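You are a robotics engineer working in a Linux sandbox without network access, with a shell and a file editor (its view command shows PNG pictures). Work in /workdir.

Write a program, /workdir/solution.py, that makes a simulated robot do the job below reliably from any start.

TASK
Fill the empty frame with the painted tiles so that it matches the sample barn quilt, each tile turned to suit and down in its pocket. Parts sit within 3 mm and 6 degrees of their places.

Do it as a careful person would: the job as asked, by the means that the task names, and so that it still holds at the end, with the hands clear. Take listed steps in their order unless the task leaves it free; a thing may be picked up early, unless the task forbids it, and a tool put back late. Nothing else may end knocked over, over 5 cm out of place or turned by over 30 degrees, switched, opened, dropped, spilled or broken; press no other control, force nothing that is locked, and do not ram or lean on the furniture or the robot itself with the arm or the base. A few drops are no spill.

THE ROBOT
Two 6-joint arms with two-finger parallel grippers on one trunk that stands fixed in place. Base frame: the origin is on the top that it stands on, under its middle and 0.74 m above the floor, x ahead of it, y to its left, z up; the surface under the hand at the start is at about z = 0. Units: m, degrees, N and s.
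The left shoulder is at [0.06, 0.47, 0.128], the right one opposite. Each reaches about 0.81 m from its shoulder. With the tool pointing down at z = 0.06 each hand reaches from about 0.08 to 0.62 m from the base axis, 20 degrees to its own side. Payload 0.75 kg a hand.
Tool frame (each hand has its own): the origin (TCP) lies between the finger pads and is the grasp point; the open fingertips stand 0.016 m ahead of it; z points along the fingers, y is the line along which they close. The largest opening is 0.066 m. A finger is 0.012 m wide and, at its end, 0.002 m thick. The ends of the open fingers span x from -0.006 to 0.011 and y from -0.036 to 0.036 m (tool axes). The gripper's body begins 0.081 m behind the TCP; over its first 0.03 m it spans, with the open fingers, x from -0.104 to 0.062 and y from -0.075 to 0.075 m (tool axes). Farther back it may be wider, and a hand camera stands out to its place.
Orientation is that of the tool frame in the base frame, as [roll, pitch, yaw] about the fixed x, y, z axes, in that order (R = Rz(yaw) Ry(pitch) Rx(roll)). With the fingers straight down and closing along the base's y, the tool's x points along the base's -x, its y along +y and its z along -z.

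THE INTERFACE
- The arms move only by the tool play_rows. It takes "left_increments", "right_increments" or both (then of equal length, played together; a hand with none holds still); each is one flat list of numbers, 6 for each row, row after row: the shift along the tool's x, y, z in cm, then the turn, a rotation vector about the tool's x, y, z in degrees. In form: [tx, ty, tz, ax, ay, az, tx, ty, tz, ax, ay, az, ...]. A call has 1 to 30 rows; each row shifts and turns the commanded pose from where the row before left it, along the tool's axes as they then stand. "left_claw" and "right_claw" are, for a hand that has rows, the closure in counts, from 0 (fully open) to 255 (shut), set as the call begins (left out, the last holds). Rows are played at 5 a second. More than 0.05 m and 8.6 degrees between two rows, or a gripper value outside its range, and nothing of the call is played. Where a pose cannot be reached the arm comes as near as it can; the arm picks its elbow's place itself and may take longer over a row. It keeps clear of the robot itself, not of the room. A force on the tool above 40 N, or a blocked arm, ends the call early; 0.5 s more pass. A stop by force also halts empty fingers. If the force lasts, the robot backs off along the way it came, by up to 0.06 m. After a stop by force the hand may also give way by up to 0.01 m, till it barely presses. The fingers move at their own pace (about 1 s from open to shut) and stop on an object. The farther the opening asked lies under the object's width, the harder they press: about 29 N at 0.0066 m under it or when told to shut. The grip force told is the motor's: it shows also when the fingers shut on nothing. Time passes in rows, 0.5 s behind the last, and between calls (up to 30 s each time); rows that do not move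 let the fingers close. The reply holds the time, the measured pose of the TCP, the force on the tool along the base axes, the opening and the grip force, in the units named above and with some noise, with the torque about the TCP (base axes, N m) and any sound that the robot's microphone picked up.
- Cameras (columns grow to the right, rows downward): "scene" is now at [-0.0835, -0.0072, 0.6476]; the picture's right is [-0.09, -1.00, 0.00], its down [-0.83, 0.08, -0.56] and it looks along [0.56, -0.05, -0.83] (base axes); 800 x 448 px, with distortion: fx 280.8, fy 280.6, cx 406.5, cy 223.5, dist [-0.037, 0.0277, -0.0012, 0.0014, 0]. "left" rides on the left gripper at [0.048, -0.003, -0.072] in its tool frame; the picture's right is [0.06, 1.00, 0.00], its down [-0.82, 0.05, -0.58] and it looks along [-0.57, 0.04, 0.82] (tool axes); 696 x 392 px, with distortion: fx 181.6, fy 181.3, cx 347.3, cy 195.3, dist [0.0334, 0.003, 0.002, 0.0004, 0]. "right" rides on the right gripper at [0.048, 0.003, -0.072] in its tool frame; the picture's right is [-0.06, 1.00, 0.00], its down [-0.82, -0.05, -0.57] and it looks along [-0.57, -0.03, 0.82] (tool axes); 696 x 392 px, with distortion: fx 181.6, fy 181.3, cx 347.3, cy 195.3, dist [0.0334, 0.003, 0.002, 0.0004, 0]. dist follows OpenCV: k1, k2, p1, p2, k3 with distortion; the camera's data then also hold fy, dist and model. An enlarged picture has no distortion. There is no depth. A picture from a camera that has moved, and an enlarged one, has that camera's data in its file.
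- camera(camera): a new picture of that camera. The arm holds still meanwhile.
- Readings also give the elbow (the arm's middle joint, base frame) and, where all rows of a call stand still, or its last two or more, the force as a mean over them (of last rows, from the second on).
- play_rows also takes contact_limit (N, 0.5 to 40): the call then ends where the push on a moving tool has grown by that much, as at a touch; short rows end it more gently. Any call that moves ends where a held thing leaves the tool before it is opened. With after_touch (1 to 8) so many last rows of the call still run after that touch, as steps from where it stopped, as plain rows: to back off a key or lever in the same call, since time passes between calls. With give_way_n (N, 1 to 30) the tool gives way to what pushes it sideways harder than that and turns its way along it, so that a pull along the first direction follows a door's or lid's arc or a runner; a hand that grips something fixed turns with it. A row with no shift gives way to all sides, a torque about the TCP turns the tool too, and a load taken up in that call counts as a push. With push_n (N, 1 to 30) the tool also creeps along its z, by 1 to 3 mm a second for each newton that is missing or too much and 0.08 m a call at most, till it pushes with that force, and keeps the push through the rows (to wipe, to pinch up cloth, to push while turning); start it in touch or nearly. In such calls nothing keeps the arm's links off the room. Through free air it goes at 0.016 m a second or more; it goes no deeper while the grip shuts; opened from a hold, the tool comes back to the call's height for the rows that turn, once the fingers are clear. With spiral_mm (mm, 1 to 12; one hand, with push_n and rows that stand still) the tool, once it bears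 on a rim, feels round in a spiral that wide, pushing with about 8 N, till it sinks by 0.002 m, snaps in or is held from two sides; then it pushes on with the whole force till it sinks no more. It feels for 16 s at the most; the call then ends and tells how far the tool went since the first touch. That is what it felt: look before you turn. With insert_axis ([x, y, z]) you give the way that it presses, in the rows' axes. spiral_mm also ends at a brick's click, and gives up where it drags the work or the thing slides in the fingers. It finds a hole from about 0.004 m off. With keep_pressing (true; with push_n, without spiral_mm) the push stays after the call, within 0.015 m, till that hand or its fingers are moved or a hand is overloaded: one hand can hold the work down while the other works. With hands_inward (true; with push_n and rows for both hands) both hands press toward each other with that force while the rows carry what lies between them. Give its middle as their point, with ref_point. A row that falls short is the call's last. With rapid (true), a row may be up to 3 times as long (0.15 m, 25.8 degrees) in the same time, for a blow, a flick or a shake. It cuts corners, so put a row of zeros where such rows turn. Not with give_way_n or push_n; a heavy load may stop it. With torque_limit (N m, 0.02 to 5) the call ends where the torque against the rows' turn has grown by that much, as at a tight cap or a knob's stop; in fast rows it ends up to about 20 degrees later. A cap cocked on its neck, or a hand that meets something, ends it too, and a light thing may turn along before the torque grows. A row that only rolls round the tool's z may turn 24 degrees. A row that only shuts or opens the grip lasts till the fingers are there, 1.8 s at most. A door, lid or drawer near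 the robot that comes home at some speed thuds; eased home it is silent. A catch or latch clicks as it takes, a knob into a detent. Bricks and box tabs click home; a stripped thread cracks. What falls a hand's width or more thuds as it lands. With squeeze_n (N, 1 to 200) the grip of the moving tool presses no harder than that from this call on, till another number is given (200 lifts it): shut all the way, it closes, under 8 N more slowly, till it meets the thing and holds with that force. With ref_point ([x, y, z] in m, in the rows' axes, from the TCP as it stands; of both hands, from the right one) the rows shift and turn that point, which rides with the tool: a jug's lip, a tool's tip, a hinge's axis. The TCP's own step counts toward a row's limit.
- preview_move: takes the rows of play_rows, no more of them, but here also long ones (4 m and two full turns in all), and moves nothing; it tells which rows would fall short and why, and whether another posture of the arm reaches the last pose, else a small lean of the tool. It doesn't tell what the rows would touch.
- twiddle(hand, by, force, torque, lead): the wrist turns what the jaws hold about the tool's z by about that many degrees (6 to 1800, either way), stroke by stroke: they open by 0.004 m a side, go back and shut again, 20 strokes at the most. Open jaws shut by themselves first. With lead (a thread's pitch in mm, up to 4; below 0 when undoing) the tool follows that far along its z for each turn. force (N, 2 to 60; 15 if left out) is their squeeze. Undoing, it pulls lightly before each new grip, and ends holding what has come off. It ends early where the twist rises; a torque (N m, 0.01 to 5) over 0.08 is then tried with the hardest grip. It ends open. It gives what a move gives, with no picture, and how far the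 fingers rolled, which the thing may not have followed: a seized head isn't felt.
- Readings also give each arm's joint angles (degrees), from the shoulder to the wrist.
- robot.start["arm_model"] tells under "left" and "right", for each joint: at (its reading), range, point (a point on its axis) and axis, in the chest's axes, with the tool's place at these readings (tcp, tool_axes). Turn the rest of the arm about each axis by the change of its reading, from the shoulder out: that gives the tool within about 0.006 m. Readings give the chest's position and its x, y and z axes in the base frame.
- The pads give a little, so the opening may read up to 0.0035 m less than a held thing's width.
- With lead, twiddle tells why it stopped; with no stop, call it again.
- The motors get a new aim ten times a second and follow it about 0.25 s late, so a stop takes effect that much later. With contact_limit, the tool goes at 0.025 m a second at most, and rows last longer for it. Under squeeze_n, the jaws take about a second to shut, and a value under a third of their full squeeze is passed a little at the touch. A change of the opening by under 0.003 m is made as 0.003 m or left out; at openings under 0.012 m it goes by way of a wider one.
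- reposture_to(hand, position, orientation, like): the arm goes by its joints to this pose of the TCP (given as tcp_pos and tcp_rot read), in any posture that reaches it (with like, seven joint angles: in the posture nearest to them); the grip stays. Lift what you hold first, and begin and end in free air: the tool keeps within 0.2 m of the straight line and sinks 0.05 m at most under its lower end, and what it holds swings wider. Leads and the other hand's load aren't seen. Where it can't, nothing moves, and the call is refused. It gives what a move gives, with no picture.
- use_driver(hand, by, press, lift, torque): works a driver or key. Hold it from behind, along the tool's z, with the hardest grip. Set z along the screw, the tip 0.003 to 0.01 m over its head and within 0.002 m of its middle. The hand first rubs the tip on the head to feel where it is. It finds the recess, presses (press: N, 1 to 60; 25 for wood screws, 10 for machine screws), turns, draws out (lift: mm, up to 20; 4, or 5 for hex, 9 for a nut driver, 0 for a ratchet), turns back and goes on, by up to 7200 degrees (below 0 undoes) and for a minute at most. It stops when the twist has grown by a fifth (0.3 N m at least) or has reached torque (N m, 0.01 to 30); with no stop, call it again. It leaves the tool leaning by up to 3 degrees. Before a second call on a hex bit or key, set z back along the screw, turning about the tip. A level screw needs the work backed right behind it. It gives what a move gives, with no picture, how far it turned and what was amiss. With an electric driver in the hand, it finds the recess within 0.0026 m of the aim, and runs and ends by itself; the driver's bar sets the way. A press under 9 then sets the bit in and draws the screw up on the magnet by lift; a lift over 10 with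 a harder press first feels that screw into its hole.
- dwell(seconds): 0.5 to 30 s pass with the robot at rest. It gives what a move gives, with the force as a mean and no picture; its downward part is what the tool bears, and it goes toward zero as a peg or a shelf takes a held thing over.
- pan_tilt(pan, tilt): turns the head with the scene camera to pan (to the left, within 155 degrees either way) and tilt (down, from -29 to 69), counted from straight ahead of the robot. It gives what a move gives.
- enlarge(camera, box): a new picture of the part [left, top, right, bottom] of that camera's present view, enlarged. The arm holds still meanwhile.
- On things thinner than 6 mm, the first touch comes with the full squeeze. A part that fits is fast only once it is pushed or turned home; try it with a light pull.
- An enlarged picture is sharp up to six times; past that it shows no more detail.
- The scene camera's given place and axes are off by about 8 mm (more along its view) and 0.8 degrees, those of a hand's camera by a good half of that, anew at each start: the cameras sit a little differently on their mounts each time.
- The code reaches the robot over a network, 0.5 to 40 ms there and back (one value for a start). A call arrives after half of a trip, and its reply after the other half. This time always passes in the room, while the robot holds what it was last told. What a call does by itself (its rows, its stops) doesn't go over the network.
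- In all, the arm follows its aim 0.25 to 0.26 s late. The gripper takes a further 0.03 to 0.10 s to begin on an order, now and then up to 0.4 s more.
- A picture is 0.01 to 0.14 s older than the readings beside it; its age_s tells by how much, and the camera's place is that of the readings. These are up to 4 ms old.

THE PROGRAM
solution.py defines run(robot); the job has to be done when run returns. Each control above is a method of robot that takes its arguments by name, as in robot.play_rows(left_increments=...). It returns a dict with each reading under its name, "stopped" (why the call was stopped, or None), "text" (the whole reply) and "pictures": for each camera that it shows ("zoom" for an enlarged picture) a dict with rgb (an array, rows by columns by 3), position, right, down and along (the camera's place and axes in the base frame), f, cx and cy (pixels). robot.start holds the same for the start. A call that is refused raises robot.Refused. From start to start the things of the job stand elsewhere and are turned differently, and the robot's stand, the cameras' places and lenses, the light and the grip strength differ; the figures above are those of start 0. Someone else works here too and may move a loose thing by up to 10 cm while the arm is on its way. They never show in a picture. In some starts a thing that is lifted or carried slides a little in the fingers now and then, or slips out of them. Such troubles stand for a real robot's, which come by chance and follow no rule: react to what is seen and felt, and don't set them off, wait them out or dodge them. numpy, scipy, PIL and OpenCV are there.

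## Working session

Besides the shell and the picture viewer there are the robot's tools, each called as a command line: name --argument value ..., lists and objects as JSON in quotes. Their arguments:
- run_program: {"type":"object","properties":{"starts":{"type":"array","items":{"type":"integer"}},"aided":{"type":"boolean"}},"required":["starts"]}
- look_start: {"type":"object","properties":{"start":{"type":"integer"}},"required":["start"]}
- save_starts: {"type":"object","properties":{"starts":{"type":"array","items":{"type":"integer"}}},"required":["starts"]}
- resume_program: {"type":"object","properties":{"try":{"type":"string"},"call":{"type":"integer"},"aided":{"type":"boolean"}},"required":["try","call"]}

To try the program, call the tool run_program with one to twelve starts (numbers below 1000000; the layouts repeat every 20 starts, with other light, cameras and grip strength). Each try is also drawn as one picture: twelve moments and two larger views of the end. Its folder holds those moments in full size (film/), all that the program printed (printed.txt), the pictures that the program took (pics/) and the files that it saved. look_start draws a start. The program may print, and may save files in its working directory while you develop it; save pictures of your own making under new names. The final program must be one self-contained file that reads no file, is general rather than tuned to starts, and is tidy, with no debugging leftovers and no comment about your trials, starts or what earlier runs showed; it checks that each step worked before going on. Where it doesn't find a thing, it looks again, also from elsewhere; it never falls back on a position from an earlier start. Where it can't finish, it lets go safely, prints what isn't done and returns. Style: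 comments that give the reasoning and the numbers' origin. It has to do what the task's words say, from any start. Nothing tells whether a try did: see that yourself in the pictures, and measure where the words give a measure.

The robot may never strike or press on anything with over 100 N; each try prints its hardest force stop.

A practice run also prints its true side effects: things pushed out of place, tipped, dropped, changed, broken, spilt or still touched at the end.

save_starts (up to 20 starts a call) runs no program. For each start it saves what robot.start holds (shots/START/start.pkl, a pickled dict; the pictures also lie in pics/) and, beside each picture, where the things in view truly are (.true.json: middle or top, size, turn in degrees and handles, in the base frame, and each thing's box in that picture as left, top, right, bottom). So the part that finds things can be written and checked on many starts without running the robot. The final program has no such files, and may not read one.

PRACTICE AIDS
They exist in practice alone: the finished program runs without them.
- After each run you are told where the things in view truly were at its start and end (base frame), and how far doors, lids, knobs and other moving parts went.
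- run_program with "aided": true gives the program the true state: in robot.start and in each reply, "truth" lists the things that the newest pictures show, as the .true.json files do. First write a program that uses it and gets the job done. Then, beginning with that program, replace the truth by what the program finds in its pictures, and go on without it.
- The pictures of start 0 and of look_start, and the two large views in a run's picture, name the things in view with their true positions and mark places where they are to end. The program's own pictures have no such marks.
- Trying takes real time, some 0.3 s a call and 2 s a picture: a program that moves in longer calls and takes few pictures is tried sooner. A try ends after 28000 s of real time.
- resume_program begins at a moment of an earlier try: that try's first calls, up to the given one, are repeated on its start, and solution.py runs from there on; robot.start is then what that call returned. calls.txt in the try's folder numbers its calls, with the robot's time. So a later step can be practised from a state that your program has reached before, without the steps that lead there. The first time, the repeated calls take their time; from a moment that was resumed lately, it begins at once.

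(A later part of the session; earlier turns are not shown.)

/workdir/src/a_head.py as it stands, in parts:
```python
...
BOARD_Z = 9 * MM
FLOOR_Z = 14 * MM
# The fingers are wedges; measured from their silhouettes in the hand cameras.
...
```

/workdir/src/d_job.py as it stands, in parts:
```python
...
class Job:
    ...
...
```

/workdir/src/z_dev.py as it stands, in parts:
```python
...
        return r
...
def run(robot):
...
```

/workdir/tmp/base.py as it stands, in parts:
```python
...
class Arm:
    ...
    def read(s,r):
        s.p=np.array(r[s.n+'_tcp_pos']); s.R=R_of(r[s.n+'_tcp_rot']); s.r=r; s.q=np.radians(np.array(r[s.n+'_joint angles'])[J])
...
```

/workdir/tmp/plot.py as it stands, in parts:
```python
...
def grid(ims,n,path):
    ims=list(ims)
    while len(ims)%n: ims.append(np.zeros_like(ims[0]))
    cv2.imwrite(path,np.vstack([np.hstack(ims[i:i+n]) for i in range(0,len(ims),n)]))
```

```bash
            parts = int(max(np.linalg.norm(step[:3]) / 0.049, np.linalg.norm(step[3:]) / (8.5 * DEG))) + 1
            for left in range(parts, 0, -1):
                step = difference(last, following) / left
                rows.append(np.r_[step[:3] * 100, step[3:] / DEG])
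                last = stepped(last, step)
        for first in range(0, len(rows), 30):
            order = {self.side + "_increments": np.ravel(rows[first:first + 30]).tolist()}
            if opening is not None:
                order[self.side + "_claw"] = int(round(255 * (1 - opening / FULL_OPENING)))
            reply = self.robot.play_rows(**order)
            self.gap = reply[self.side + "_finger_gap"]
            self.joints = self.solve(read_pose(reply, self.side),
                                     np.radians(reply[self.side + "_joint angles"])[JOINTS], self.read_tips)
            if reply["stopped"] or "out of reach" in reply["text"]:
                self.aim = self.joints      # the robot takes its aim back to where it stands
                raise Trouble(f"the {self.side} arm stopped: {reply['stopped'] or 'out of reach'}")
        self.aim = aims[-1]

    def set_opening(self, opening):
        """Works the fingers alone, and waits till they have come to rest."""
        for _ in range(3):
            before = self.gap
            self.play([self.aim] * 4, opening)
            if abs(self.gap - opening) < MM or abs(self.gap - before) < 0.3 * MM or (
                    opening == 0 and HALF_TILE * 2 - 4 * MM < self.gap < HALF_TILE * 2):
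                break

    def open_ground(self, tips):
        """The nearest place at travel height where the hand may swing round
        freely: clear of the easel ahead and the camera's pole behind."""
        place = np.array([np.clip(tips[0, 3], 0.22, 0.42), np.clip(tips[1, 3], -0.42, 0.42),
                          max(tips[2, 3], TRAVEL_Z)])
        return shifted(tips, place - tips[:3, 3])

    def travel(self, target, opening=None):
        """Up, across the open ground, and to the target, the last part slowly."""
        here = self.tips()
        raised = [shifted(p, UP * max(0, TRAVEL_Z - p[2, 3])) for p in (here, target)]
        route = [raised[0]]
        if np.linalg.norm(difference(here, target)[3:]) > 15 * DEG or abs(here[1, 3] - target[1, 3]) > 0.1:
            route += [p for p in map(self.open_ground, raised) if self.strain(p) < np.inf]
        route.append(raised[1])
        speed = 0.02 if self.holding else 0.03
        legs, last = [], here
        for waypoint in route:
            if np.abs(difference(last, waypoint)).max() > 2 * MM:
                legs.append((waypoint, speed if legs else 0.015))
                last = waypoint
        self.move(*legs, (target, 5 * MM), opening=opening)

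    def park(self):
        """Beside the board, out of the head camera's sight lines and the other arm's way."""
        place = pose((0.27, 0.42 * self.outwards, 0.24)) @ DOWN
        if np.linalg.norm(self.tips()[:3, 3] - place[:3, 3]) > 0.03:
            self.travel(place)

    # The hand's camera

    def look(self, box=HAND_VIEW):
        """A view from the hand, with the fingers masked."""
        picture = self.robot.enlarge(camera=self.side, box=box)["pictures"]["zoom"]
        self.joints = self.solve(camera_pose(picture) @ inverse(self.stated_mount), self.joints, self.read_tips)
        tips = self.tips()
        view = View(picture, tips @ self.mount)
        for side in (-1, 1):
            wedge = finger_points(self.gap, side, *np.meshgrid((-1, 1), (0, 1), (0, 0.07))).reshape(-1, 3)
            knuckle = (0.03, side * (self.gap / 2 + 0.05), -0.05)
            view.hide(apply(tips, np.vstack([wedge, knuckle])))
        return view

    def find_fingers(self):
        """Learns how the camera sits relative to the fingertips."""
        picture = self.robot.enlarge(camera=self.side, box=TIP_VIEW)["pictures"]["zoom"]
        fit = fit_fingers(View(picture, self.mount), self.gap)
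        if fit.share > 0.65:
            self.mount = inverse(fit.pose) @ self.mount
        return fit.share > 0.65

    def learn_errors(self, fit, frame):
        """Corrects the model so that the frame, as just seen, lies at frame
        (iterated Kalman filter)."""
        in_hand = inverse(self.tips()) @ fit.pose
        noise = np.linalg.inv(fit.information + np.diag(spread(100, 30) ** -2.0))
        noise += np.diag(spread(0.4, 0.15) ** 2)    # what the model cannot follow

        def miss(errors):
            return difference(frame, self.tips(errors=errors) @ in_hand)

        errors = self.errors
        for _ in range(2):
            now = miss(errors)
            slope = np.column_stack([(miss(errors + step) - now) / 1e-5
                                     for step in np.eye(len(errors)) * 1e-5])
            gain = self.doubt @ slope.T @ np.linalg.inv(slope @ self.doubt @ slope.T + noise)
            errors = self.errors - gain @ (now + slope @ (self.errors - errors))
        self.errors = errors
        self.doubt = self.doubt - gain @ slope @ self.doubt + np.diag((0.005 * ERROR_SIZES) ** 2)

EOF
cat > src/d_job.py <<'EOF'

# ------------------------------------------------------------------- the job

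GRIP_DEPTH = 6 * MM     # deeper, the wedge of a finger would not fit between two tiles
RELEASE_OPENING = 43 * MM
ENTRY_TILT = 3 * DEG    # puts one corner 2 mm under the next two
ENTRY_GAP = 1.7 * MM    # between that corner and its walls: three times the arm's scatter
LEANS = np.array([0, 10, -10, 20, -20, 30, -30]) * DEG
HAND = Block(np.eye(4), (-0.104, -0.075, -0.2), (0.075, 0.075, -0.085))     # from the fingertips
HAND_CORNERS = np.array(list(itertools.product(*zip(HAND.low, HAND.high))))
HANDOVER_COST = 3


class Tile:
    def __init__(self, kind, placed):
        self.kind, self.pose = kind, placed
        self.failures = []      # grips that did not work


def grip_pose(side, lean):
    """The fingertips in the tile's frame: on one of its four sides, leaning
    about the line along which they close."""
    return pose(-UP * GRIP_DEPTH, UP * side * np.pi / 2) @ DOWN @ pose(turn=(0, lean, 0))


class Job:
    def __init__(self, robot):
        self.robot = robot
        self.arms = [Arm(robot, "left"), Arm(robot, "right")]
        self.head = self.frame = self.pattern = self.sample = None
        self.loose = []
        self.seated = {}

    # The head camera

    def head_view(self, low, high):
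        """An enlarged view of a box of the room."""
        corners = np.array(list(itertools.product(*zip(low, high))))
        pixels = self.overview.project(corners)
        size = self.overview.free.shape[::-1]
        box = np.r_[np.maximum(pixels.min(0), 0), np.minimum(pixels.max(0), size)]
        picture = self.robot.enlarge(camera="scene", box=box.astype(int).tolist())["pictures"]["zoom"]
        return View(picture, self.head @ camera_pose(picture))

    def turn_head(self, pan, tilt):
        self.robot.pan_tilt(pan=pan, tilt=tilt)
        picture = self.robot.camera(camera="scene")["pictures"]["scene"]
        self.overview = View(picture, camera_pose(picture))

    def find_frame_and_sample(self):
        for arm in self.arms:
            arm.park()
        for pan, tilt in ((0, 54), (-8, 48), (8, 60)):
            self.turn_head(pan, tilt)
            self.head = np.eye(4)
            view = self.head_view((0.14, -0.22, 0), (0.48, 0.22, 0.03))
            guess = spot_frame(view, pose((0.31, 0, FLOOR_Z)), (0.09, 0.14), np.arange(-24, 25, 3) * DEG)
            fit = fit_edges(view, guess, frame_edges, (5, 3, 2, 1, 1), guess, spread(20, 3))
            if fit.share < 0.5:
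                continue
            # The frame lies level on the board, which shows how the camera is off.
            self.frame = pose((*fit.pose[:2, 3], FLOOR_Z), UP * yaw_of(fit.pose))
            self.head = self.frame @ inverse(fit.pose)
            sample = read_sample(self.head_view((0.52, -0.26, 0), (0.72, 0.26, 0.25)))
            if sample:
                self.pattern, self.sample = sample
                return
        raise Trouble("the frame or the sample was not found")

    def seat(self, pocket):
        """The pose of the tile that belongs in the pocket."""
        return self.frame @ pose(pocket_middle(pocket) + UP * TILE_HEIGHT, UP * self.pattern[pocket][1])

    def tiles(self):
        return self.loose + list(self.seated.values())

    def blocks(self, but=None, margin=0.0):
        return [tile_block(tile.pose, margin) for tile in self.tiles() if tile is not but]

    def survey(self):
        """Checks that the seated tiles are still there and finds all the others."""
        for arm in self.arms:
            arm.park()
        if self.seated:
            middle = self.frame[:3, 3]
            view = self.head_view(middle - (0.12, 0.12, 0), middle + (0.12, 0.12, 0.03))
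            self.loose = []
            for pocket, tile in list(self.seated.items()):
                clear = view.behind(self.blocks(tile) + frame_blocks(self.frame))
                fit = fit_tile(clear, tile.pose, tile.kind, spread((3, 3, 1), 3))
                off = difference(tile.pose, fit.pose)
                if fit.share < 0.45 or np.linalg.norm(off[:2]) > 2.5 * MM or np.abs(off[3:]).max() > 5 * DEG:
                    del self.seated[pocket]
        if len(self.seated) == len(POCKETS):
            return
        found = []
        for side in (1, -1):
            view = self.head_view((0.07, -0.04 * side, 0), (0.62, 0.58 * side, 0.03))
            view = view.behind(self.blocks() + frame_blocks(self.frame))
            for kind in KEY_COLOURS:
                for guess in spot_tiles(view, kind, (0.34, 0.28 * side, BOARD_Z + TILE_HEIGHT), (0.27, 0.3)):
                    if not self.taken(guess, self.seated.values()):
                        fit = fit_tile(view, guess, kind, spread((10, 10, 8), 15), leans=True)
                        found.append((fit.share, Tile(kind, fit.pose)))
        self.loose = []
        for share, tile in sorted(found, key=lambda entry: -entry[0]):
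            if share > 0.5 and not self.taken(tile.pose, self.tiles()):
                self.loose.append(tile)

    @staticmethod
    def taken(placed, tiles):
        return any(np.linalg.norm(tile.pose[:2, 3] - placed[:2, 3]) < 0.012 for tile in tiles)

    # Calibration

    def calibrate(self, arm):
        """Finds the fingertips in the hand's picture, then looks at the frame from all round."""
        for y in (0.3, 0.36, 0.24):
            arm.travel(pose((0.3, y * arm.outwards, 0.16)) @ DOWN, FULL_OPENING)
            if arm.find_fingers():
                break
        else:
            raise Trouble(f"the {arm.side} fingertips were not found")
        good = 0
        # Shift from the frame's middle towards this arm's side, height, yaw and lean.
        for x, y, z, yaw, lean in ((-0.02, 0.06, 0.15, 0, 0), (0, 0.08, 0.1, -90, -15), (0.05, 0.05, 0.08, -160, 0),
                                   (-0.05, 0.03, 0.07, 60, 12), (-0.04, 0.07, 0.06, -30, 0),
                                   (-0.04, 0.05, 0.13, -45, 0), (0, 0.06, 0.12, -120, 0)):
            place = np.r_[self.frame[0, 3] + x, self.frame[1, 3] + y * arm.outwards, z]
            target = pose(place, UP * yaw * DEG * arm.outwards) @ DOWN @ pose(turn=(0, lean * DEG, 0))
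            while arm.strain(target) > 0.5:
                target = shifted(target, 0.01 * unit((arm.shoulder() - place) * (1, 1, 0)))
            arm.travel(target)
            view = arm.look()
            near = 0.05 if good == 0 else 0.018
            guess = spot_frame(view, self.frame, (near, near), yaw_of(self.frame) + np.arange(-8, 9, 2) * DEG,
                               np.arange(-2, 3) * near / 4)
            fit = fit_edges(view, guess, frame_edges, (7, 5, 3, 2, 1, 1), guess, spread(15, 4))
            if fit.share > 0.55 and fit.count > 60:
                arm.learn_errors(fit, self.frame)
                good += 1
            if good == 5:
                break
        if good < 3:
            raise Trouble(f"the {arm.side} hand's camera did not find the frame")
        arm.park()

    # Planning

    def hand_fits(self, arm, tips):
        """Whether the gripper's body clears the table, the easel and the arm's own foot."""
        body = Block(tips, HAND.low, HAND.high)
        easel = apply(self.sample, [(x, y, 0) for x in np.arange(-0.1, 0.12, 0.03) for y in np.arange(-0.1, 0.11, 0.04)])
        column = [(*arm.shoulder()[:2], z) for z in (0.05, 0.1, 0.15, 0.2)]
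        return (apply(tips, HAND_CORNERS)[:, 2].min() > 0.042 and body.distance(easel).min() > 0.025
                and body.distance(column).min() > 0.07)

    def finger_room(self, tile, side):
        """The widest opening, up to 56 mm, at which the fingers pass the tile's neighbours."""
        foot = pose(self.sample[:3, 3] * (1, 1, 0), UP * yaw_of(self.sample))
        blocks = [tile_block(other.pose) for other in self.tiles() if other is not tile
                  and np.linalg.norm(other.pose[:3, 3] - tile.pose[:3, 3]) < 0.08]
        blocks += frame_blocks(self.frame) + [Block(foot, (-0.06, -0.115, 0), (0.1, 0.115, 0.05))]
        for opening in np.arange(56, 43, -2) * MM:
            points = np.vstack([finger_points(opening, end, *np.meshgrid((-1, 1), (0, 1), (0, GRIP_DEPTH, 0.02)))
                                .reshape(-1, 3) for end in (-1, 1)])
            points = apply(tile.pose @ grip_pose(side, 0), points)
            if min(block.distance(points).min() for block in blocks) > 1.5 * MM:
                break
        return opening

    def pick_costs(self, arm, tile):
        """{(side, lean): cost} of the grips with which the arm can take the tile."""
        costs = {}
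        if np.linalg.norm(tile.pose[:3, 3] - arm.shoulder()) > 0.75:
            return costs
        for side in range(4):
            tightness = (56 * MM - self.finger_room(tile, side)) / (6 * MM)
            for lean in LEANS:
                tips = tile.pose @ grip_pose(side, lean)
                cost = max(arm.strain(tips), arm.strain(shifted(tips, UP * (TRAVEL_Z - tips[2, 3]))))
                if cost < np.inf and tilt_of(tips) < 40 * DEG and self.hand_fits(arm, tips):
                    costs[side, lean] = (cost + tightness ** 2 + (lean / (20 * DEG)) ** 2
                                         + 2 * tile.failures.count((arm.side, side)))
        return costs

    def place_costs(self, arm, pocket):
        """{(side, lean): cost} of the grips with which the arm can fill the pocket."""
        costs = {}
        for side, lean in itertools.product(range(4), LEANS[:3]):
            tips = self.entry(pocket, self.frame, ENTRY_GAP, 0) @ grip_pose(side, lean)
            cost = max(arm.strain(tips), arm.strain(shifted(tips, UP * (TRAVEL_Z - tips[2, 3]))))
            if cost < np.inf:
                beside = sum(self.taken(shifted(self.seat(pocket), end * PITCH * tips[:3, 1]), self.seated.values())
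                             for end in (-1, 1))
                costs[side, lean] = cost + 0.5 * beside + 2 * abs(lean) / (20 * DEG)
        return costs

    def best_way(self, picks, places):
        """(cost, arm, grip, direct): straight into the pocket, or else to be handed over."""
        ways = [(np.inf, None, None, False)]
        for arm in self.arms:
            for grip, cost in picks[arm].items():
                ways.append((cost + places[arm].get(grip, np.inf), arm, grip, True))
                ways.append((cost + HANDOVER_COST + 2, arm, grip, False))
        return min(ways, key=lambda way: way[0])

    def plan(self):
        """The next pocket, its tile, and the costs of placing it.

        Pockets are filled row by row, so that one finger always has a free
        side. Tiles are shared out so that few have to change hands.
        """
        empty = [pocket for pocket in POCKETS if pocket not in self.seated]
        for pocket in empty:
            kind = self.pattern[pocket][0]
            tiles = [tile for tile in self.loose if tile.kind == kind]
            pockets = [p for p in empty if self.pattern[p][0] == kind]
            picks = [{arm: self.pick_costs(arm, tile) for arm in self.arms} for tile in tiles]
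            places = [{arm: self.place_costs(arm, p) for arm in self.arms} for p in pockets]
            costs = np.array([[min(self.best_way(a, b)[0], 100) for b in places] for a in picks])
            for t, p in zip(*linear_sum_assignment(costs.reshape(len(tiles), len(pockets)))):
                if pockets[p] == pocket and costs[t, p] < 100:
                    return pocket, tiles[t], places[p]
        raise Trouble("no tile in reach for the empty pockets")

    # Handling

    def refind(self, arm, tile, search):
        """Measures a loose tile with the hand's camera."""
        view = arm.look().behind(self.blocks(tile) + frame_blocks(self.frame))
        guesses = [tile.pose]
        if search:
            for guess in spot_tiles(view, tile.kind, tile.pose[:3, 3], (0.025, 0.025)):
                turn = UP * wrapped(yaw_of(guess) - yaw_of(tile.pose))
                guesses.insert(0, pose(guess[:3, 3], pose(turn=turn)[:3, :3] @ tile.pose[:3, :3]))
        best = Fit(tile.pose, 0.0, 0, None)
        for guess in guesses:
            fit = fit_tile(view, guess, tile.kind, spread(10, 12), leans=search)
            best = max(best, fit, key=lambda f: f.share)
            if best.share > 0.75:
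                break
        if best.share < 0.55:
            raise Trouble(f"the {tile.kind} tile is not where it was")
        tile.pose = best.pose

    def pick(self, arm, tile, grip):
        """Takes the tile; returns its pose as seen from the fingertips."""
        side, lean = grip
        hold = grip_pose(side, lean)
        tile.failures.append((arm.side, side))
        above = tile.pose @ hold
        arm.travel(shifted(above, UP * (TRAVEL_Z - above[2, 3])), self.finger_room(tile, side))
        self.refind(arm, tile, search=True)
        back = pose(UP * (GRIP_DEPTH + 10 * MM))
        arm.move((tile.pose @ back @ hold, 6 * MM))
        self.refind(arm, tile, search=False)
        arm.move((tile.pose @ hold, 3 * MM))
        if np.abs(difference(tile.pose @ hold, arm.tips())[:3]).max() > 1.2 * MM:
            arm.move((tile.pose @ hold, 1 * MM), touching=True)
        held = inverse(arm.tips()) @ tile.pose
        arm.set_opening(0)
        arm.holding = True
        if not 36 * MM < arm.gap < 41.5 * MM:
            raise Trouble("the fingers did not close on the tile's sides")
        self.loose.remove(tile)
        tile.failures.pop()
        # Closing centres the tile and squares it with the pads.
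        slip = difference(inverse(hold), held)
        return inverse(hold) @ pose(slip[:3] * np.abs(hold[:3, 0] + hold[:3, 2]).round())

    def measure_held(self, arm, view, tile, held):
        """The held tile's pose from the fingertips, which may have changed by a slip."""
        tips = arm.tips()
        across = np.abs(held[1, :3]).round()
        sigma = np.r_[5 * MM - 4.3 * MM * across, 1.5 * DEG + 8 * DEG * across]
        fit = fit_tile(view, tips @ held, tile.kind, sigma)
        if fit.share < 0.7:
            fit = max(fit, fit_tile(view, tips @ held, tile.kind, 2 * sigma, leans=True), key=lambda f: f.share)
        if fit.share < 0.5:
            raise Trouble("the tile does not sit in the fingers")
        return inverse(tips) @ fit.pose

    def measure_frame(self, arm, view, others):
        """The frame as the arm's model places it near this pose."""
        clear = view.behind(self.blocks(margin=1.5 * MM) + [tile_block(other, 1.5 * MM) for other in others])
        return fit_edges(clear, self.frame, frame_edges, (3, 2, 1, 0.7), self.frame, spread(1.0, 0.35))

    def entry(self, pocket, frame, gap, height):
        """The tile tipped towards one corner, which stands gap off its two walls
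        and height over the floor. That corner points to a rim if there is one,
        else away from the neighbours that are already in."""
        low = np.array([1 if pocket[0] == 0 else -1, 1 if pocket[1] == 0 else -1, 0])
        corner = pocket_middle(pocket) + low * (HALF_POCKET - gap) + UP * height
        return (frame @ pose(corner, ENTRY_TILT * np.cross(UP, low))
                @ pose(UP * TILE_HEIGHT - low * HALF_TILE, UP * self.pattern[pocket][1]))

    def insert(self, arm, tile, held, pocket):
        """Lowers one corner into the pocket, slides it to the walls, and goes down."""
        frame = self.frame

        def tips_at(gap, height):
            return self.entry(pocket, frame, gap, height) @ inverse(held)

        over = TILE_HEIGHT + 7 * MM
        arm.travel(tips_at(ENTRY_GAP, over + 4 * MM))
        for attempt in range(4):
            view = arm.look()
            held = self.measure_held(arm, view, tile, held)
            fit = self.measure_frame(arm, view, [arm.tips() @ held])
            in_hand = inverse(arm.tips()) @ fit.pose
            if fit.count > 25:
                arm.learn_errors(fit, self.frame)
            frame = arm.tips() @ in_hand
            ready = tips_at(ENTRY_GAP, RIM_HEIGHT + 2 * MM)
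            arm.move((tips_at(ENTRY_GAP, over - 3 * MM), 3 * MM), (ready, 2 * MM))
            for _ in range(3):
                miss = (arm.tips() @ held)[:3, 3] - (ready @ held)[:3, 3]
                if np.abs(miss[:2]).max() < 0.7 * MM:
                    break
                arm.move((shifted(ready, UP * (miss[2] - 1 * MM)), 1 * MM))
            arm.move((tips_at(ENTRY_GAP, 2.5 * MM), 1.5 * MM), (tips_at(-0.4 * MM, 2 * MM), 0.7 * MM),
                     (tips_at(0.3 * MM, 1 * MM), 1 * MM), (tips_at(0.3 * MM, -3 * MM), 1.5 * MM),
                     touching=True, rest_at=tips_at(0.3 * MM, 0))
            view = arm.look()
            held = self.measure_held(arm, view.behind(self.blocks() + frame_blocks(frame)), tile, held)
            corners = apply(inverse(frame), foot_corners(arm.tips() @ held))
            if corners[:, 2].mean() < 3.8 * MM:
                break
            arm.move((shifted(arm.tips(), UP * (over - corners[:, 2].min())), 3 * MM))
        else:
            raise Trouble("the tile does not go into its pocket")
        tile.pose = self.seat(pocket)
        self.let_go(arm, RELEASE_OPENING)
        self.check_seated(arm, tile, pocket)

    def let_go(self, arm, opening):
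        arm.set_opening(opening)
        arm.holding = False
        here = arm.tips()
        arm.move((here @ pose(-UP * 8 * MM), 2 * MM), (shifted(here, UP * 0.025), 6 * MM))

    def check_seated(self, arm, tile, pocket):
        view = arm.look()
        frame = self.measure_frame(arm, view, [tile.pose]).pose
        seat = frame @ inverse(self.frame) @ self.seat(pocket)
        fit = fit_tile(view.behind(self.blocks(tile) + frame_blocks(frame)), seat, tile.kind, spread(5, 8), leans=True)
        off = difference(seat, fit.pose)
        if fit.share < 0.55 or np.abs(off[:3]).max() > 1.8 * MM or np.abs(off[3:]).max() > 3.5 * DEG:
            raise Trouble("the tile does not lie flat in its pocket")
        self.seated[pocket] = tile

    def free_spot(self):
        """A place on the table before the board that both arms reach."""
        spots = [pose((self.frame[0, 3] - 0.172, y, TILE_HEIGHT)) for y in (0, 0.03, -0.03, 0.06, -0.06)]
        return max(spots, key=lambda spot: min([0.07] + [np.linalg.norm(spot[:2, 3] - tile.pose[:2, 3])
                                                         for tile in self.loose]))

    def set_down(self, arm, tile, held):
        """Lays the held tile where either arm can take it upright."""
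        spot = self.free_spot()
        options = [spot @ pose(turn=UP * yaw) for yaw in np.arange(0, 360, 15) * DEG]
        spot = min(options, key=lambda option: arm.strain(shifted(option, UP * 0.06) @ inverse(held))
                   + 0.1 * abs(wrapped(yaw_of(option @ inverse(held) @ DOWN))))
        arm.travel(shifted(spot, UP * 0.012) @ inverse(held))
        held = self.measure_held(arm, arm.look(), tile, held)
        for depth in (6, 12, 18):
            arm.move((shifted(spot, -UP * depth * MM) @ inverse(held), 2 * MM), touching=True)
            if (arm.tips() @ held)[2, 3] > spot[2, 3] - (depth - 2.5) * MM:
                break
        tile.pose = arm.tips() @ held
        arm.play([arm.joints + arm.band[:, 0]])
        self.let_go(arm, 52 * MM)
        self.loose.append(tile)

    def fill_next(self):
        pocket, tile, places = self.plan()
        _, arm, grip, direct = self.best_way({arm: self.pick_costs(arm, tile) for arm in self.arms}, places)
        for other in self.arms:
            if other is not arm:
                other.park()
        held = self.pick(arm, tile, grip)
        if direct:
            self.insert(arm, tile, held, pocket)
        else:
            self.set_down(arm, tile, held)

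    def recover(self):
        for arm in self.arms:
            if arm.holding:
                self.let_go(arm, RELEASE_OPENING)
        self.survey()

    def do(self):
        self.find_frame_and_sample()
        for arm in self.arms:
            self.calibrate(arm)
        self.survey()
        troubles = 0
        while len(self.seated) < len(POCKETS) and troubles < 4:
            try:
                self.fill_next()
                if len(self.seated) == len(POCKETS):
                    self.survey()
            except Trouble as trouble:
                print("Looking again:", trouble)
                troubles += 1
                self.recover()


def run(robot):
    job = Job(robot)
    try:
        job.do()
    except Trouble as trouble:
        print("Stopped:", trouble)
    missing = [pocket for pocket in POCKETS if pocket not in job.seated]
    print(f"Not done: pockets (row, column) {missing}." if missing else "The quilt is complete.")
EOF
cat > src/z_dev.py <<'EOF'


# ---- development hooks (never part of the final program)
import pickle, time, traceback
_LOG = []; _OUT = []; _N = [0]
np.set_printoptions(precision=2, suppress=True, linewidth=220)
def _say(*a):
    _OUT.append('%d ' % _N[0] + ' '.join(str(x) for x in a))
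class _Rec:
    def __init__(s, robot):
        s._r = robot; s.start = robot.start; s.Refused = robot.Refused
    def __getattr__(s, name):
        def call(**kw):
            r = getattr(s._r, name)(**kw); _N[0] += 1
            q = dict(r); q['pictures'] = {k: {a: b for a, b in p.items() if a != 'rgb'} for k, p in r['pictures'].items()}
            _LOG.append((name, kw, q))
            if r.get('stopped'): _say('STOPPED', r['stopped'])
            return r
        return call
def _d(v): return np.r_[v[:3] / MM, v[3:] / DEG].round(1)
def _wd(a, b): return _d(np.r_[b[:3, 3] - a[:3, 3], rotation_vector(b @ inverse(a))])
def _hook(owner, name, after=None, before=None):
    f = owner[name] if isinstance(owner, dict) else getattr(owner, name)
    def g(*a, **k):
        if before: before(*a, **k)
        r = f(*a, **k)
        if after: after(r, *a, **k)
        return r
    owner.__setitem__(name, g) if isinstance(owner, dict) else setattr(owner, name, g)
def _moved(r, s, *legs, **k):
    t = k.get('rest_at'); t = legs[-1][0] if t is None else t
    _say('  move', s.side[0], (t[:3, 3] / MM).round(0), 'err', _wd(t, s.tips()), 'lag', ((s.aim - s.joints) / DEG).round(2), 'F', _LOG[-1][2].get(s.side + '_contact_force'), 'gap', round(s.gap / MM, 1), 'T' if k.get('touching') else '')
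_hook(Arm, 'move', _moved)
_hook(Arm, 'set_opening', lambda r, s, o: _say('  claw', round(o / MM), round(s.gap / MM, 1), _LOG[-1][2][s.side + '_finger_force'], (s.tips()[:3, 3] / MM).round(1)))
_hook(Arm, 'find_fingers', lambda r, s: _say('fingers', r, s.mount[:3, 3] / MM))
_hook(Arm, 'learn_errors', before=lambda s, fit, frame: _say('  frame', s.side[0], round(fit.share, 2), fit.count, _d(difference(frame, fit.pose))))
_hook(Job, 'calibrate', lambda r, s, a: _say('cal', _d(a.errors[:6]), a.errors[6:10] / DEG, _d(a.errors[10:16]), a.errors[16:] / DEG, 'band', (a.band.T / DEG).round(2).tolist()))
_hook(Job, 'survey', lambda r, s: _say('survey', len(s.seated), len(s.loose), [(t.kind[0], *(t.pose[:3, 3] / MM).round().astype(int).tolist(), round(tilt_of(t.pose) / DEG)) for t in s.loose]))
_hook(Job, 'pick', before=lambda s, a, t, g: _say('PICK', a.side, t.kind, (t.pose[:3, 3] / MM).round(), 'tilt', round(tilt_of(t.pose) / DEG), g[0], round(g[1] / DEG)))
_hook(Job, 'insert', before=lambda s, a, t, h, p: _say('INSERT', p, 'yaw', round(yaw_of(s.seat(p) @ inverse(h) @ DOWN) / DEG)))
_hook(Job, 'set_down', before=lambda s, a, t, h: _say('SETDOWN'))
_hook(Job, 'measure_held', lambda r, s, a, v, t, h: _say('  held', (r[:3, 3] / MM).round(1), 'change', _wd(h, r), 'feet', (apply(inverse(s.frame), foot_corners(a.tips() @ r))[:, 2] / MM).round(1)))
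_hook(globals(), 'fit_tile', lambda r, v, g, *a, **k: v.camera[2, 3] < .4 and _say('    tile', round(r.share, 2), r.count, _wd(g, r.pose), 'z', round(r.pose[2, 3] / MM, 1)))
_print = print
def print(*a): _say('PRINT', *a); _print(_N[0], *a)
_run = run
def run(robot):
    t0 = time.time(); c0 = time.process_time()
    try: _run(_Rec(robot))
    except Exception: _say(traceback.format_exc()); _print(traceback.format_exc()[-600:])
    finally:
        _print('calls', _N[0], 'real', round(time.time() - t0), 'cpu', round(time.process_time() - c0))
        if not getattr(robot, 'replay', False):
            pickle.dump((robot.start, _LOG), open('log.pkl', 'wb')); open('trace.txt', 'w').write('\n'.join(_OUT) + '\n')
EOF
cat > build.sh <<'EOF'
#!/bin/sh
cd /workdir
if [ "$1" = final ]; then cat src/a_head.py src/b_vision.py src/c_arm.py src/d_job.py > solution.py
else cat src/a_head.py src/b_vision.py src/c_arm.py src/d_job.py src/z_dev.py > solution.py; fi
python -c "import ast;ast.parse(open('solution.py').read())"
EOF
chmod +x build.sh; ./build.sh
cat > tmp/v4.py <<'EOF'
import sys,pickle; sys.path.insert(0,'tmp'); sys.path.insert(0,'.')
from solution import *
from plot import grid
import solution
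ims=[]
for n in (0,3,9,16):
    S,L=pickle.load(open(f'runs/007_start{n}/log.pkl','rb'))
    class R: start=S
    R=R(); arms={s:Arm(R,s) for s in('left','right')}
    for r in L:
        if 'cmd' in r:
            a=arms[r['cmd'][0]]; a.gap=r[a.side+'_finger_gap']; a.joints=np.radians(r[a.side+'_joint angles'])[JOINTS]
        R.enlarge=lambda **k:r
        if r['tag']=='tips': print(a.find_fingers(),a.mount[:3,3])
        if r['tag']=='tiles' and a.side=='right' or r['tag']=='cal' and a.side=='left' and r['pictures']['zoom']['f']>250:
            v=a.look(); im=v.rgb[...,::-1].astype(np.uint8).copy(); im[v.free==0,1]+=60; ims.append(cv2.resize(im,None,fx=.5,fy=.5))
grid(ims,4,'tmp/a.png')
EOF
python tmp/v4.py
```

```text
0 True [ 0.04 -0.   -0.08]
0 True [ 0.04 -0.   -0.09]
0 True [ 0.05 -0.   -0.09]
0 True [ 0.04  0.   -0.09]
0 True [ 0.05 -0.   -0.09]
0 True [ 0.04 -0.01 -0.09]
0 True [ 0.05 -0.   -0.09]
0 True [ 0.04  0.   -0.08]
```

View /workdir/tmp/a.png

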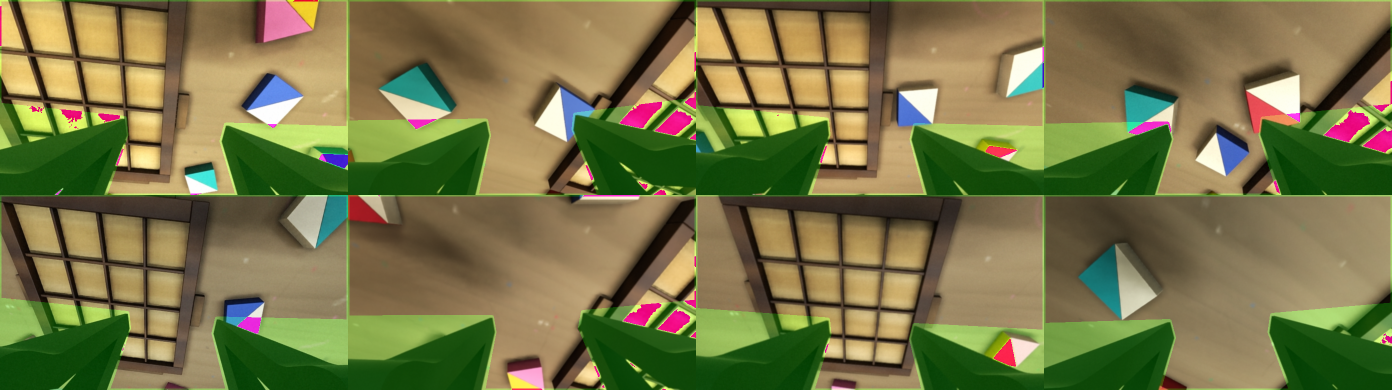

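```bash
cd /workdir; sed -i 's/knuckle = (0.03, side \* (self.gap \/ 2 + 0.05), -0.05)/knuckle = (0.02, side * (self.gap \/ 2 + 0.05), -0.055)/' src/c_arm.py; ./build.sh; python tmp/v4.py >/dev/null
```

```text
(no output)
```

run_program --starts '[3]'

```text
start 3: the program ran to its end; ended at 298 s after 139 calls; force stops 0; side effects: none; picture: runs/008_start3/film.png
truly, at the start (base frame, m): pink and yellow tile middle [0.443, 0.206, 0.018], turned -78.0 degrees; pink and yellow tile middle [0.498, -0.006, 0.018], turned 15.0 degrees; pink and yellow tile middle [0.468, -0.194, 0.018], turned 167.0 degrees; pink and yellow tile middle [0.377, 0.183, 0.018], turned 172.0 degrees; teal and cream tile middle [0.353, 0.341, 0.015], turned 36.0 degrees; teal and cream tile middle [0.27, 0.169, 0.018], turned -162.0 degrees; teal and cream tile middle [0.196, -0.299, 0.018], turned -51.0 degrees; teal and cream tile middle [0.37, -0.307, 0.018], turned 13.0 degrees; blue and cream tile middle [0.375, -0.231, 0.018], turned -96.0 degrees; blue and cream tile middle [0.177, 0.173, 0.014], turned 99.0 degrees; blue and cream tile middle [0.5, -0.462, 0.018], turned 152.0 degrees; blue and cream tile middle [0.31, 0.065, 0.018], turned 96.0 degrees; red and cream tile middle [0.426, 0.333, 0.016], turned -118.0 degrees; red and cream tile middle [0.309, -0.218, 0.018], turned 135.0 degrees; red and cream tile middle [0.516, -0.274, 0.017], turned 157.0 degrees; red and cream tile middle [0.511, -0.358, 0.018], turned 42.0 degrees
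truly, at the end (base frame, m): pink and yellow tile middle [0.443, 0.206, 0.018], turned -78.0 degrees; pink and yellow tile middle [0.498, -0.006, 0.018], turned 15.0 degrees; pink and yellow tile middle [0.468, -0.194, 0.018], turned 167.0 degrees; pink and yellow tile middle [0.377, 0.183, 0.018], turned 172.0 degrees; teal and cream tile middle [0.353, 0.341, 0.015], turned 36.0 degrees; teal and cream tile middle [0.27, 0.169, 0.018], turned -162.0 degrees; teal and cream tile middle [0.196, -0.299, 0.018], turned -51.0 degrees; teal and cream tile middle [0.37, -0.307, 0.018], turned 13.0 degrees; blue and cream tile middle [0.383, -0.054, 0.024], turned -91.0 degrees; blue and cream tile middle [0.177, 0.173, 0.014], turned 98.0 degrees; blue and cream tile middle [0.5, -0.462, 0.018], turned 152.0 degrees; blue and cream tile middle [0.31, 0.065, 0.018], turned 96.0 degrees; red and cream tile middle [0.426, 0.333, 0.016], turned -118.0 degrees; red and cream tile middle [0.309, -0.218, 0.018], turned 135.0 degrees; red and cream tile middle [0.383, -0.01, 0.024], turned 180.0 degrees; red and cream tile middle [0.511, -0.358, 0.018], turned 42.0 degrees
68 Looking again: the tile does not lie flat in its pocket
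89 Looking again: the tile does not lie flat in its pocket
112 Looking again: the tile does not lie flat in its pocket
135 Looking again: the tile does not lie flat in its pocket
139 Not done: pockets (row, column) [(0, 1), (0, 2), (0, 3), (1, 0), (1, 1), (1, 2), (1, 3), (2, 0), (2, 1), (2, 2), (2, 3), (3, 0), (3, 1), (3, 2), (3, 3)].
calls 139 real 616 cpu 32
```

```bash
cd /workdir; head -130 runs/008_start3/trace.txt | cut -c1-260
```

```text
head: cannot open 'runs/008_start3/trace.txt' for reading: No such file or directory
```

View /workdir/runs/008_start3/film.png

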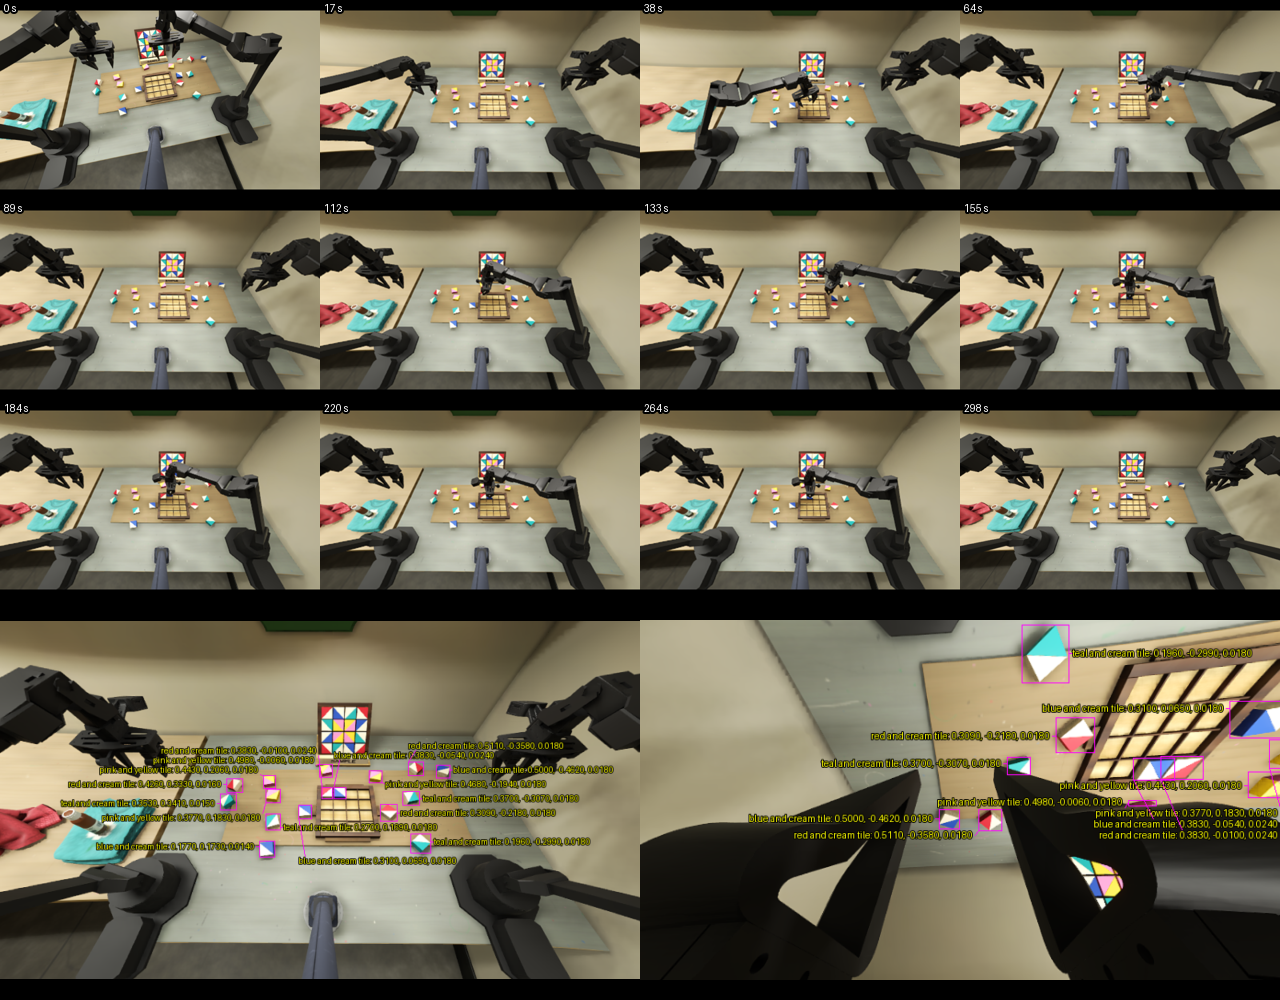

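```bash
cd /workdir; sed -i "s/if not getattr(robot, 'replay', False):/if type(robot).__name__ != 'Replay':/" src/z_dev.py; ./build.sh; ls runs/008_start3 ; ls runs/008_start3/pics | grep png | tr '\n' ' '; cat > tmp/pics.py <<'EOF'
import sys,cv2,glob; sys.path.insert(0,'tmp')
from plot import grid
ims=[]
for i in sys.argv[2].split(','):
    im=cv2.resize(cv2.imread(glob.glob(f'{sys.argv[1]}/pics/{int(i)+1:03d}_*.png')[0]),(696,390)); cv2.putText(im,i,(5,20),0,.7,(0,255,0),2); ims.append(im)
grid(ims,2,sys.argv[3] if len(sys.argv)>3 else 'tmp/a.png')
EOF
sed -n 36,70p runs/008_start3/calls.txt | tr '\n' ';'
```

```text
calls.txt
film
film.png
pics
printed.txt
solution.py
000_left.png 000_right.png 000_scene.png 005_scene.png 006_zoom.png 007_zoom.png 010_zoom.png 013_zoom.png 015_zoom.png 018_zoom.png 022_zoom.png 025_zoom.png 029_zoom.png 031_zoom.png 034_zoom.png 036_zoom.png 040_zoom.png 043_zoom.png 045_zoom.png 046_zoom.png 050_zoom.png 052_zoom.png 060_zoom.png 064_zoom.png 067_zoom.png 071_zoom.png 073_zoom.png 080_zoom.png 084_zoom.png 087_zoom.png 090_zoom.png 091_zoom.png 092_zoom.png 095_zoom.png 097_zoom.png 102_zoom.png 109_zoom.png 112_zoom.png 114_zoom.png 115_zoom.png 116_zoom.png 120_zoom.png 123_zoom.png 128_zoom.png 135_zoom.png 138_zoom.png 141_zoom.png 142_zoom.png 143_zoom.png 146_zoom.png 149_zoom.png 154_zoom.png 161_zoom.png 164_zoom.png 167_zoom.png 168_zoom.png 169_zoom.png 36 88.8 s enlarge;37 97.6 s play_rows;38 97.6 s enlarge;39 100.1 s play_rows;40 100.1 s enlarge;41 102.3 s play_rows;42 103.7 s play_rows;43 105.2 s play_rows;44 111.8 s play_rows;45 113.0 s play_rows;46 113.0 s enlarge;47 116.2 s play_rows;48 121.4 s play_rows;49 121.4 s enlarge;50 122.8 s play_rows;51 125.6 s play_rows;52 125.6 s enlarge;53 132.7 s play_rows;54 134.8 s play_rows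;55 134.8 s enlarge;56 137.6 s play_rows;57 137.6 s enlarge;58 139.8 s play_rows;59 141.0 s play_rows;60 142.5 s play_rows;61 147.3 s play_rows;62 147.3 s enlarge;63 150.1 s play_rows;64 155.3 s play_rows;65 155.3 s enlarge;66 156.9 s play_rows;67 159.5 s play_rows;68 159.5 s enlarge;69 164.8 s play_rows;70 164.8 s enlarge;
```

```bash
cd /workdir; cat > tmp/pics.py <<'EOF'
import sys,cv2,glob; sys.path.insert(0,'tmp')
from plot import grid
def files(run):
    calls=[int(l.split()[0]) for l in open(run+'/calls.txt') if l.split()[-1] in('enlarge','camera')]
    F=sorted((f for f in glob.glob(run+'/pics/*.png') if '/000_' not in f),key=lambda f:int(f.split('/')[-1].split('_')[0]))
    return dict(zip(calls,F))
if __name__=='__main__':
    ims=[];F=files(sys.argv[1])
    for i in sys.argv[2].split(','):
        im=cv2.resize(cv2.imread(F[int(i)]),(696,390)); cv2.putText(im,i,(5,20),0,.7,(0,255,0),2); ims.append(im)
    grid(ims,2,sys.argv[3] if len(sys.argv)>3 else 'tmp/a.png')
EOF
python tmp/pics.py runs/008_start3 55,57,62,65,68,52
```

```text
(no output)
```

View /workdir/tmp/a.png

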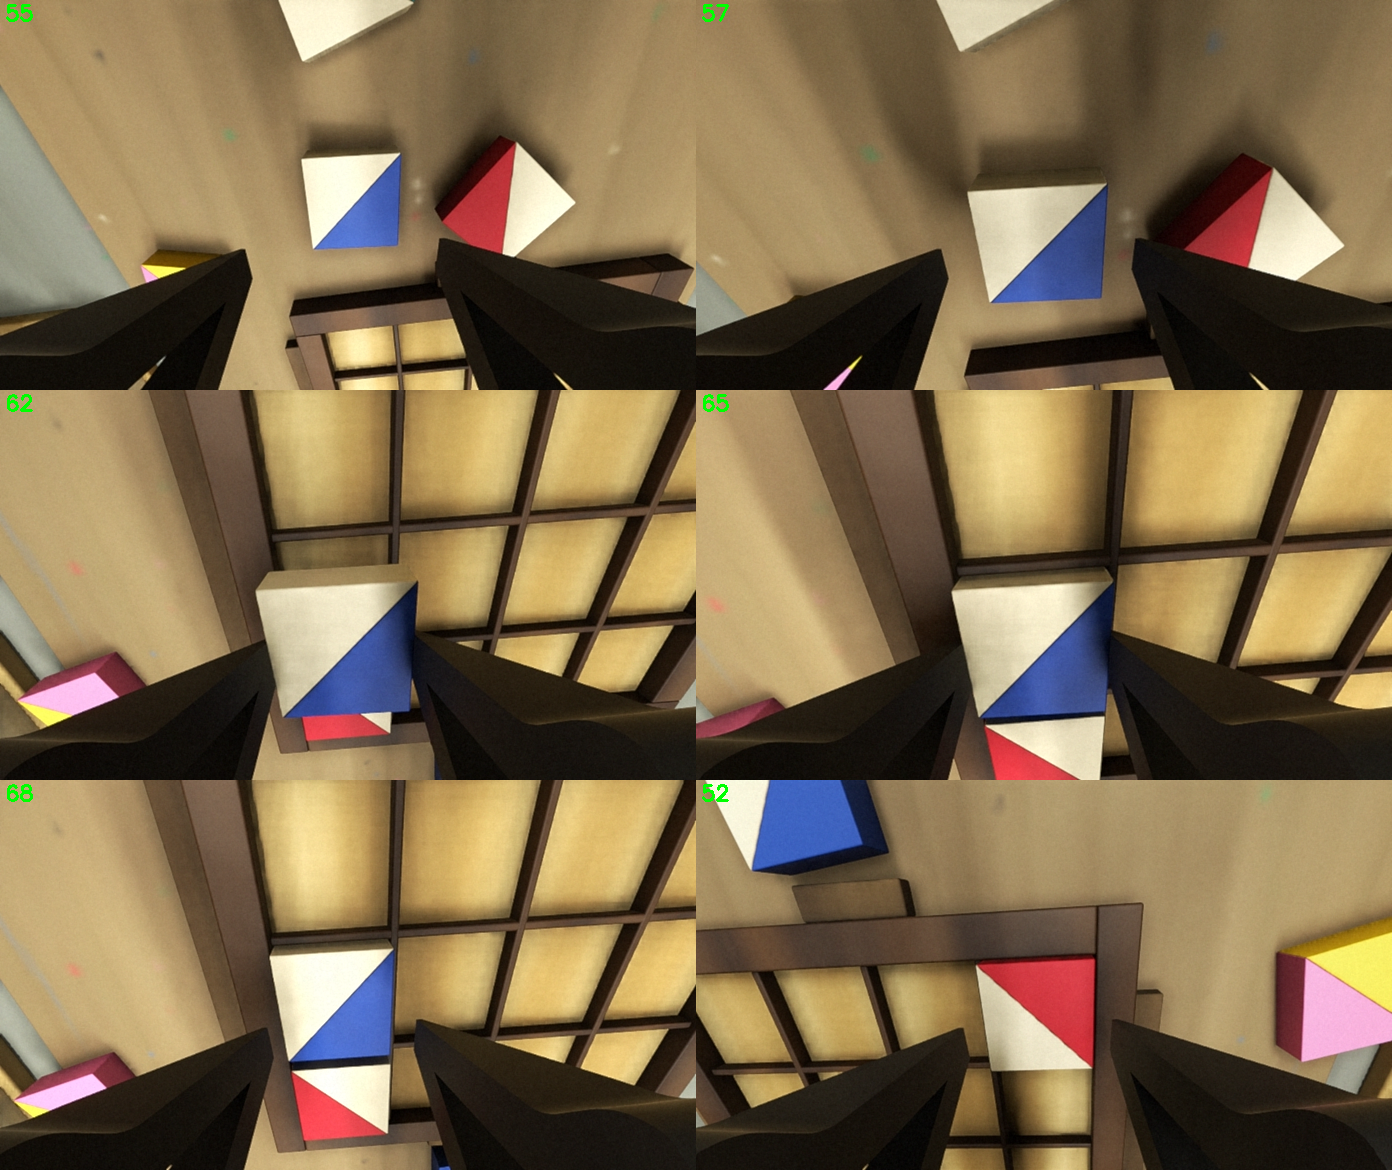

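```bash
cd /workdir; sed -i 's/^FLOOR_Z = 14 \* MM/FLOOR_Z = 15 * MM/' src/a_head.py; cat >> src/z_dev.py <<'EOF'
_FILLS = [0]; _LIMIT = 7
def _count(s):
    _FILLS[0] += 1
    if _FILLS[0] > _LIMIT: raise RuntimeError('practice limit')
_hook(Job, 'fill_next', before=_count)
EOF
cat > tmp/replay.py <<'EOF'
"""replay.py RUN [old]: feeds the recorded replies to the present (or that run's) program."""
import sys,pickle,cv2,numpy as np,types; sys.path.insert(0,'tmp')
from pics import files
class End(BaseException): pass
class Replay:
    class Refused(Exception): pass
    def __init__(s,run,upto=10**9):
        s.start,s.log=pickle.load(open(run+'/log.pkl','rb')); s.F=files(run); s.n=0; s.upto=upto
    def __getattr__(s,name):
        def call(**kw):
            if s.n>=min(len(s.log),s.upto): raise End()
            n,k,r=s.log[s.n]; s.n+=1
            if n!=name or (name=='play_rows' and [a for a in k if 'incr' in a]!=[a for a in kw if 'incr' in a]): print('diverged at',s.n,n,name); raise End()
            r=dict(r); r['pictures']={a:dict(p,rgb=cv2.imread(s.F[s.n])[...,::-1].copy()) for a,p in r['pictures'].items()}
            return r
        return call
def load(path):
    m=types.ModuleType('m'); exec(compile(open(path).read(),path,'exec'),m.__dict__); return m
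def replay(m,run,upto=10**9):
    try: m.run(Replay(run,upto))
    except End: pass
if __name__=='__main__':
    m=load(sys.argv[1]+'/solution.py' if 'old' in sys.argv else 'solution.py'); replay(m,sys.argv[1]); open('tmp/trace.txt','w').write('\n'.join(m._OUT))
EOF
./build.sh
```

```text
(no output)
```

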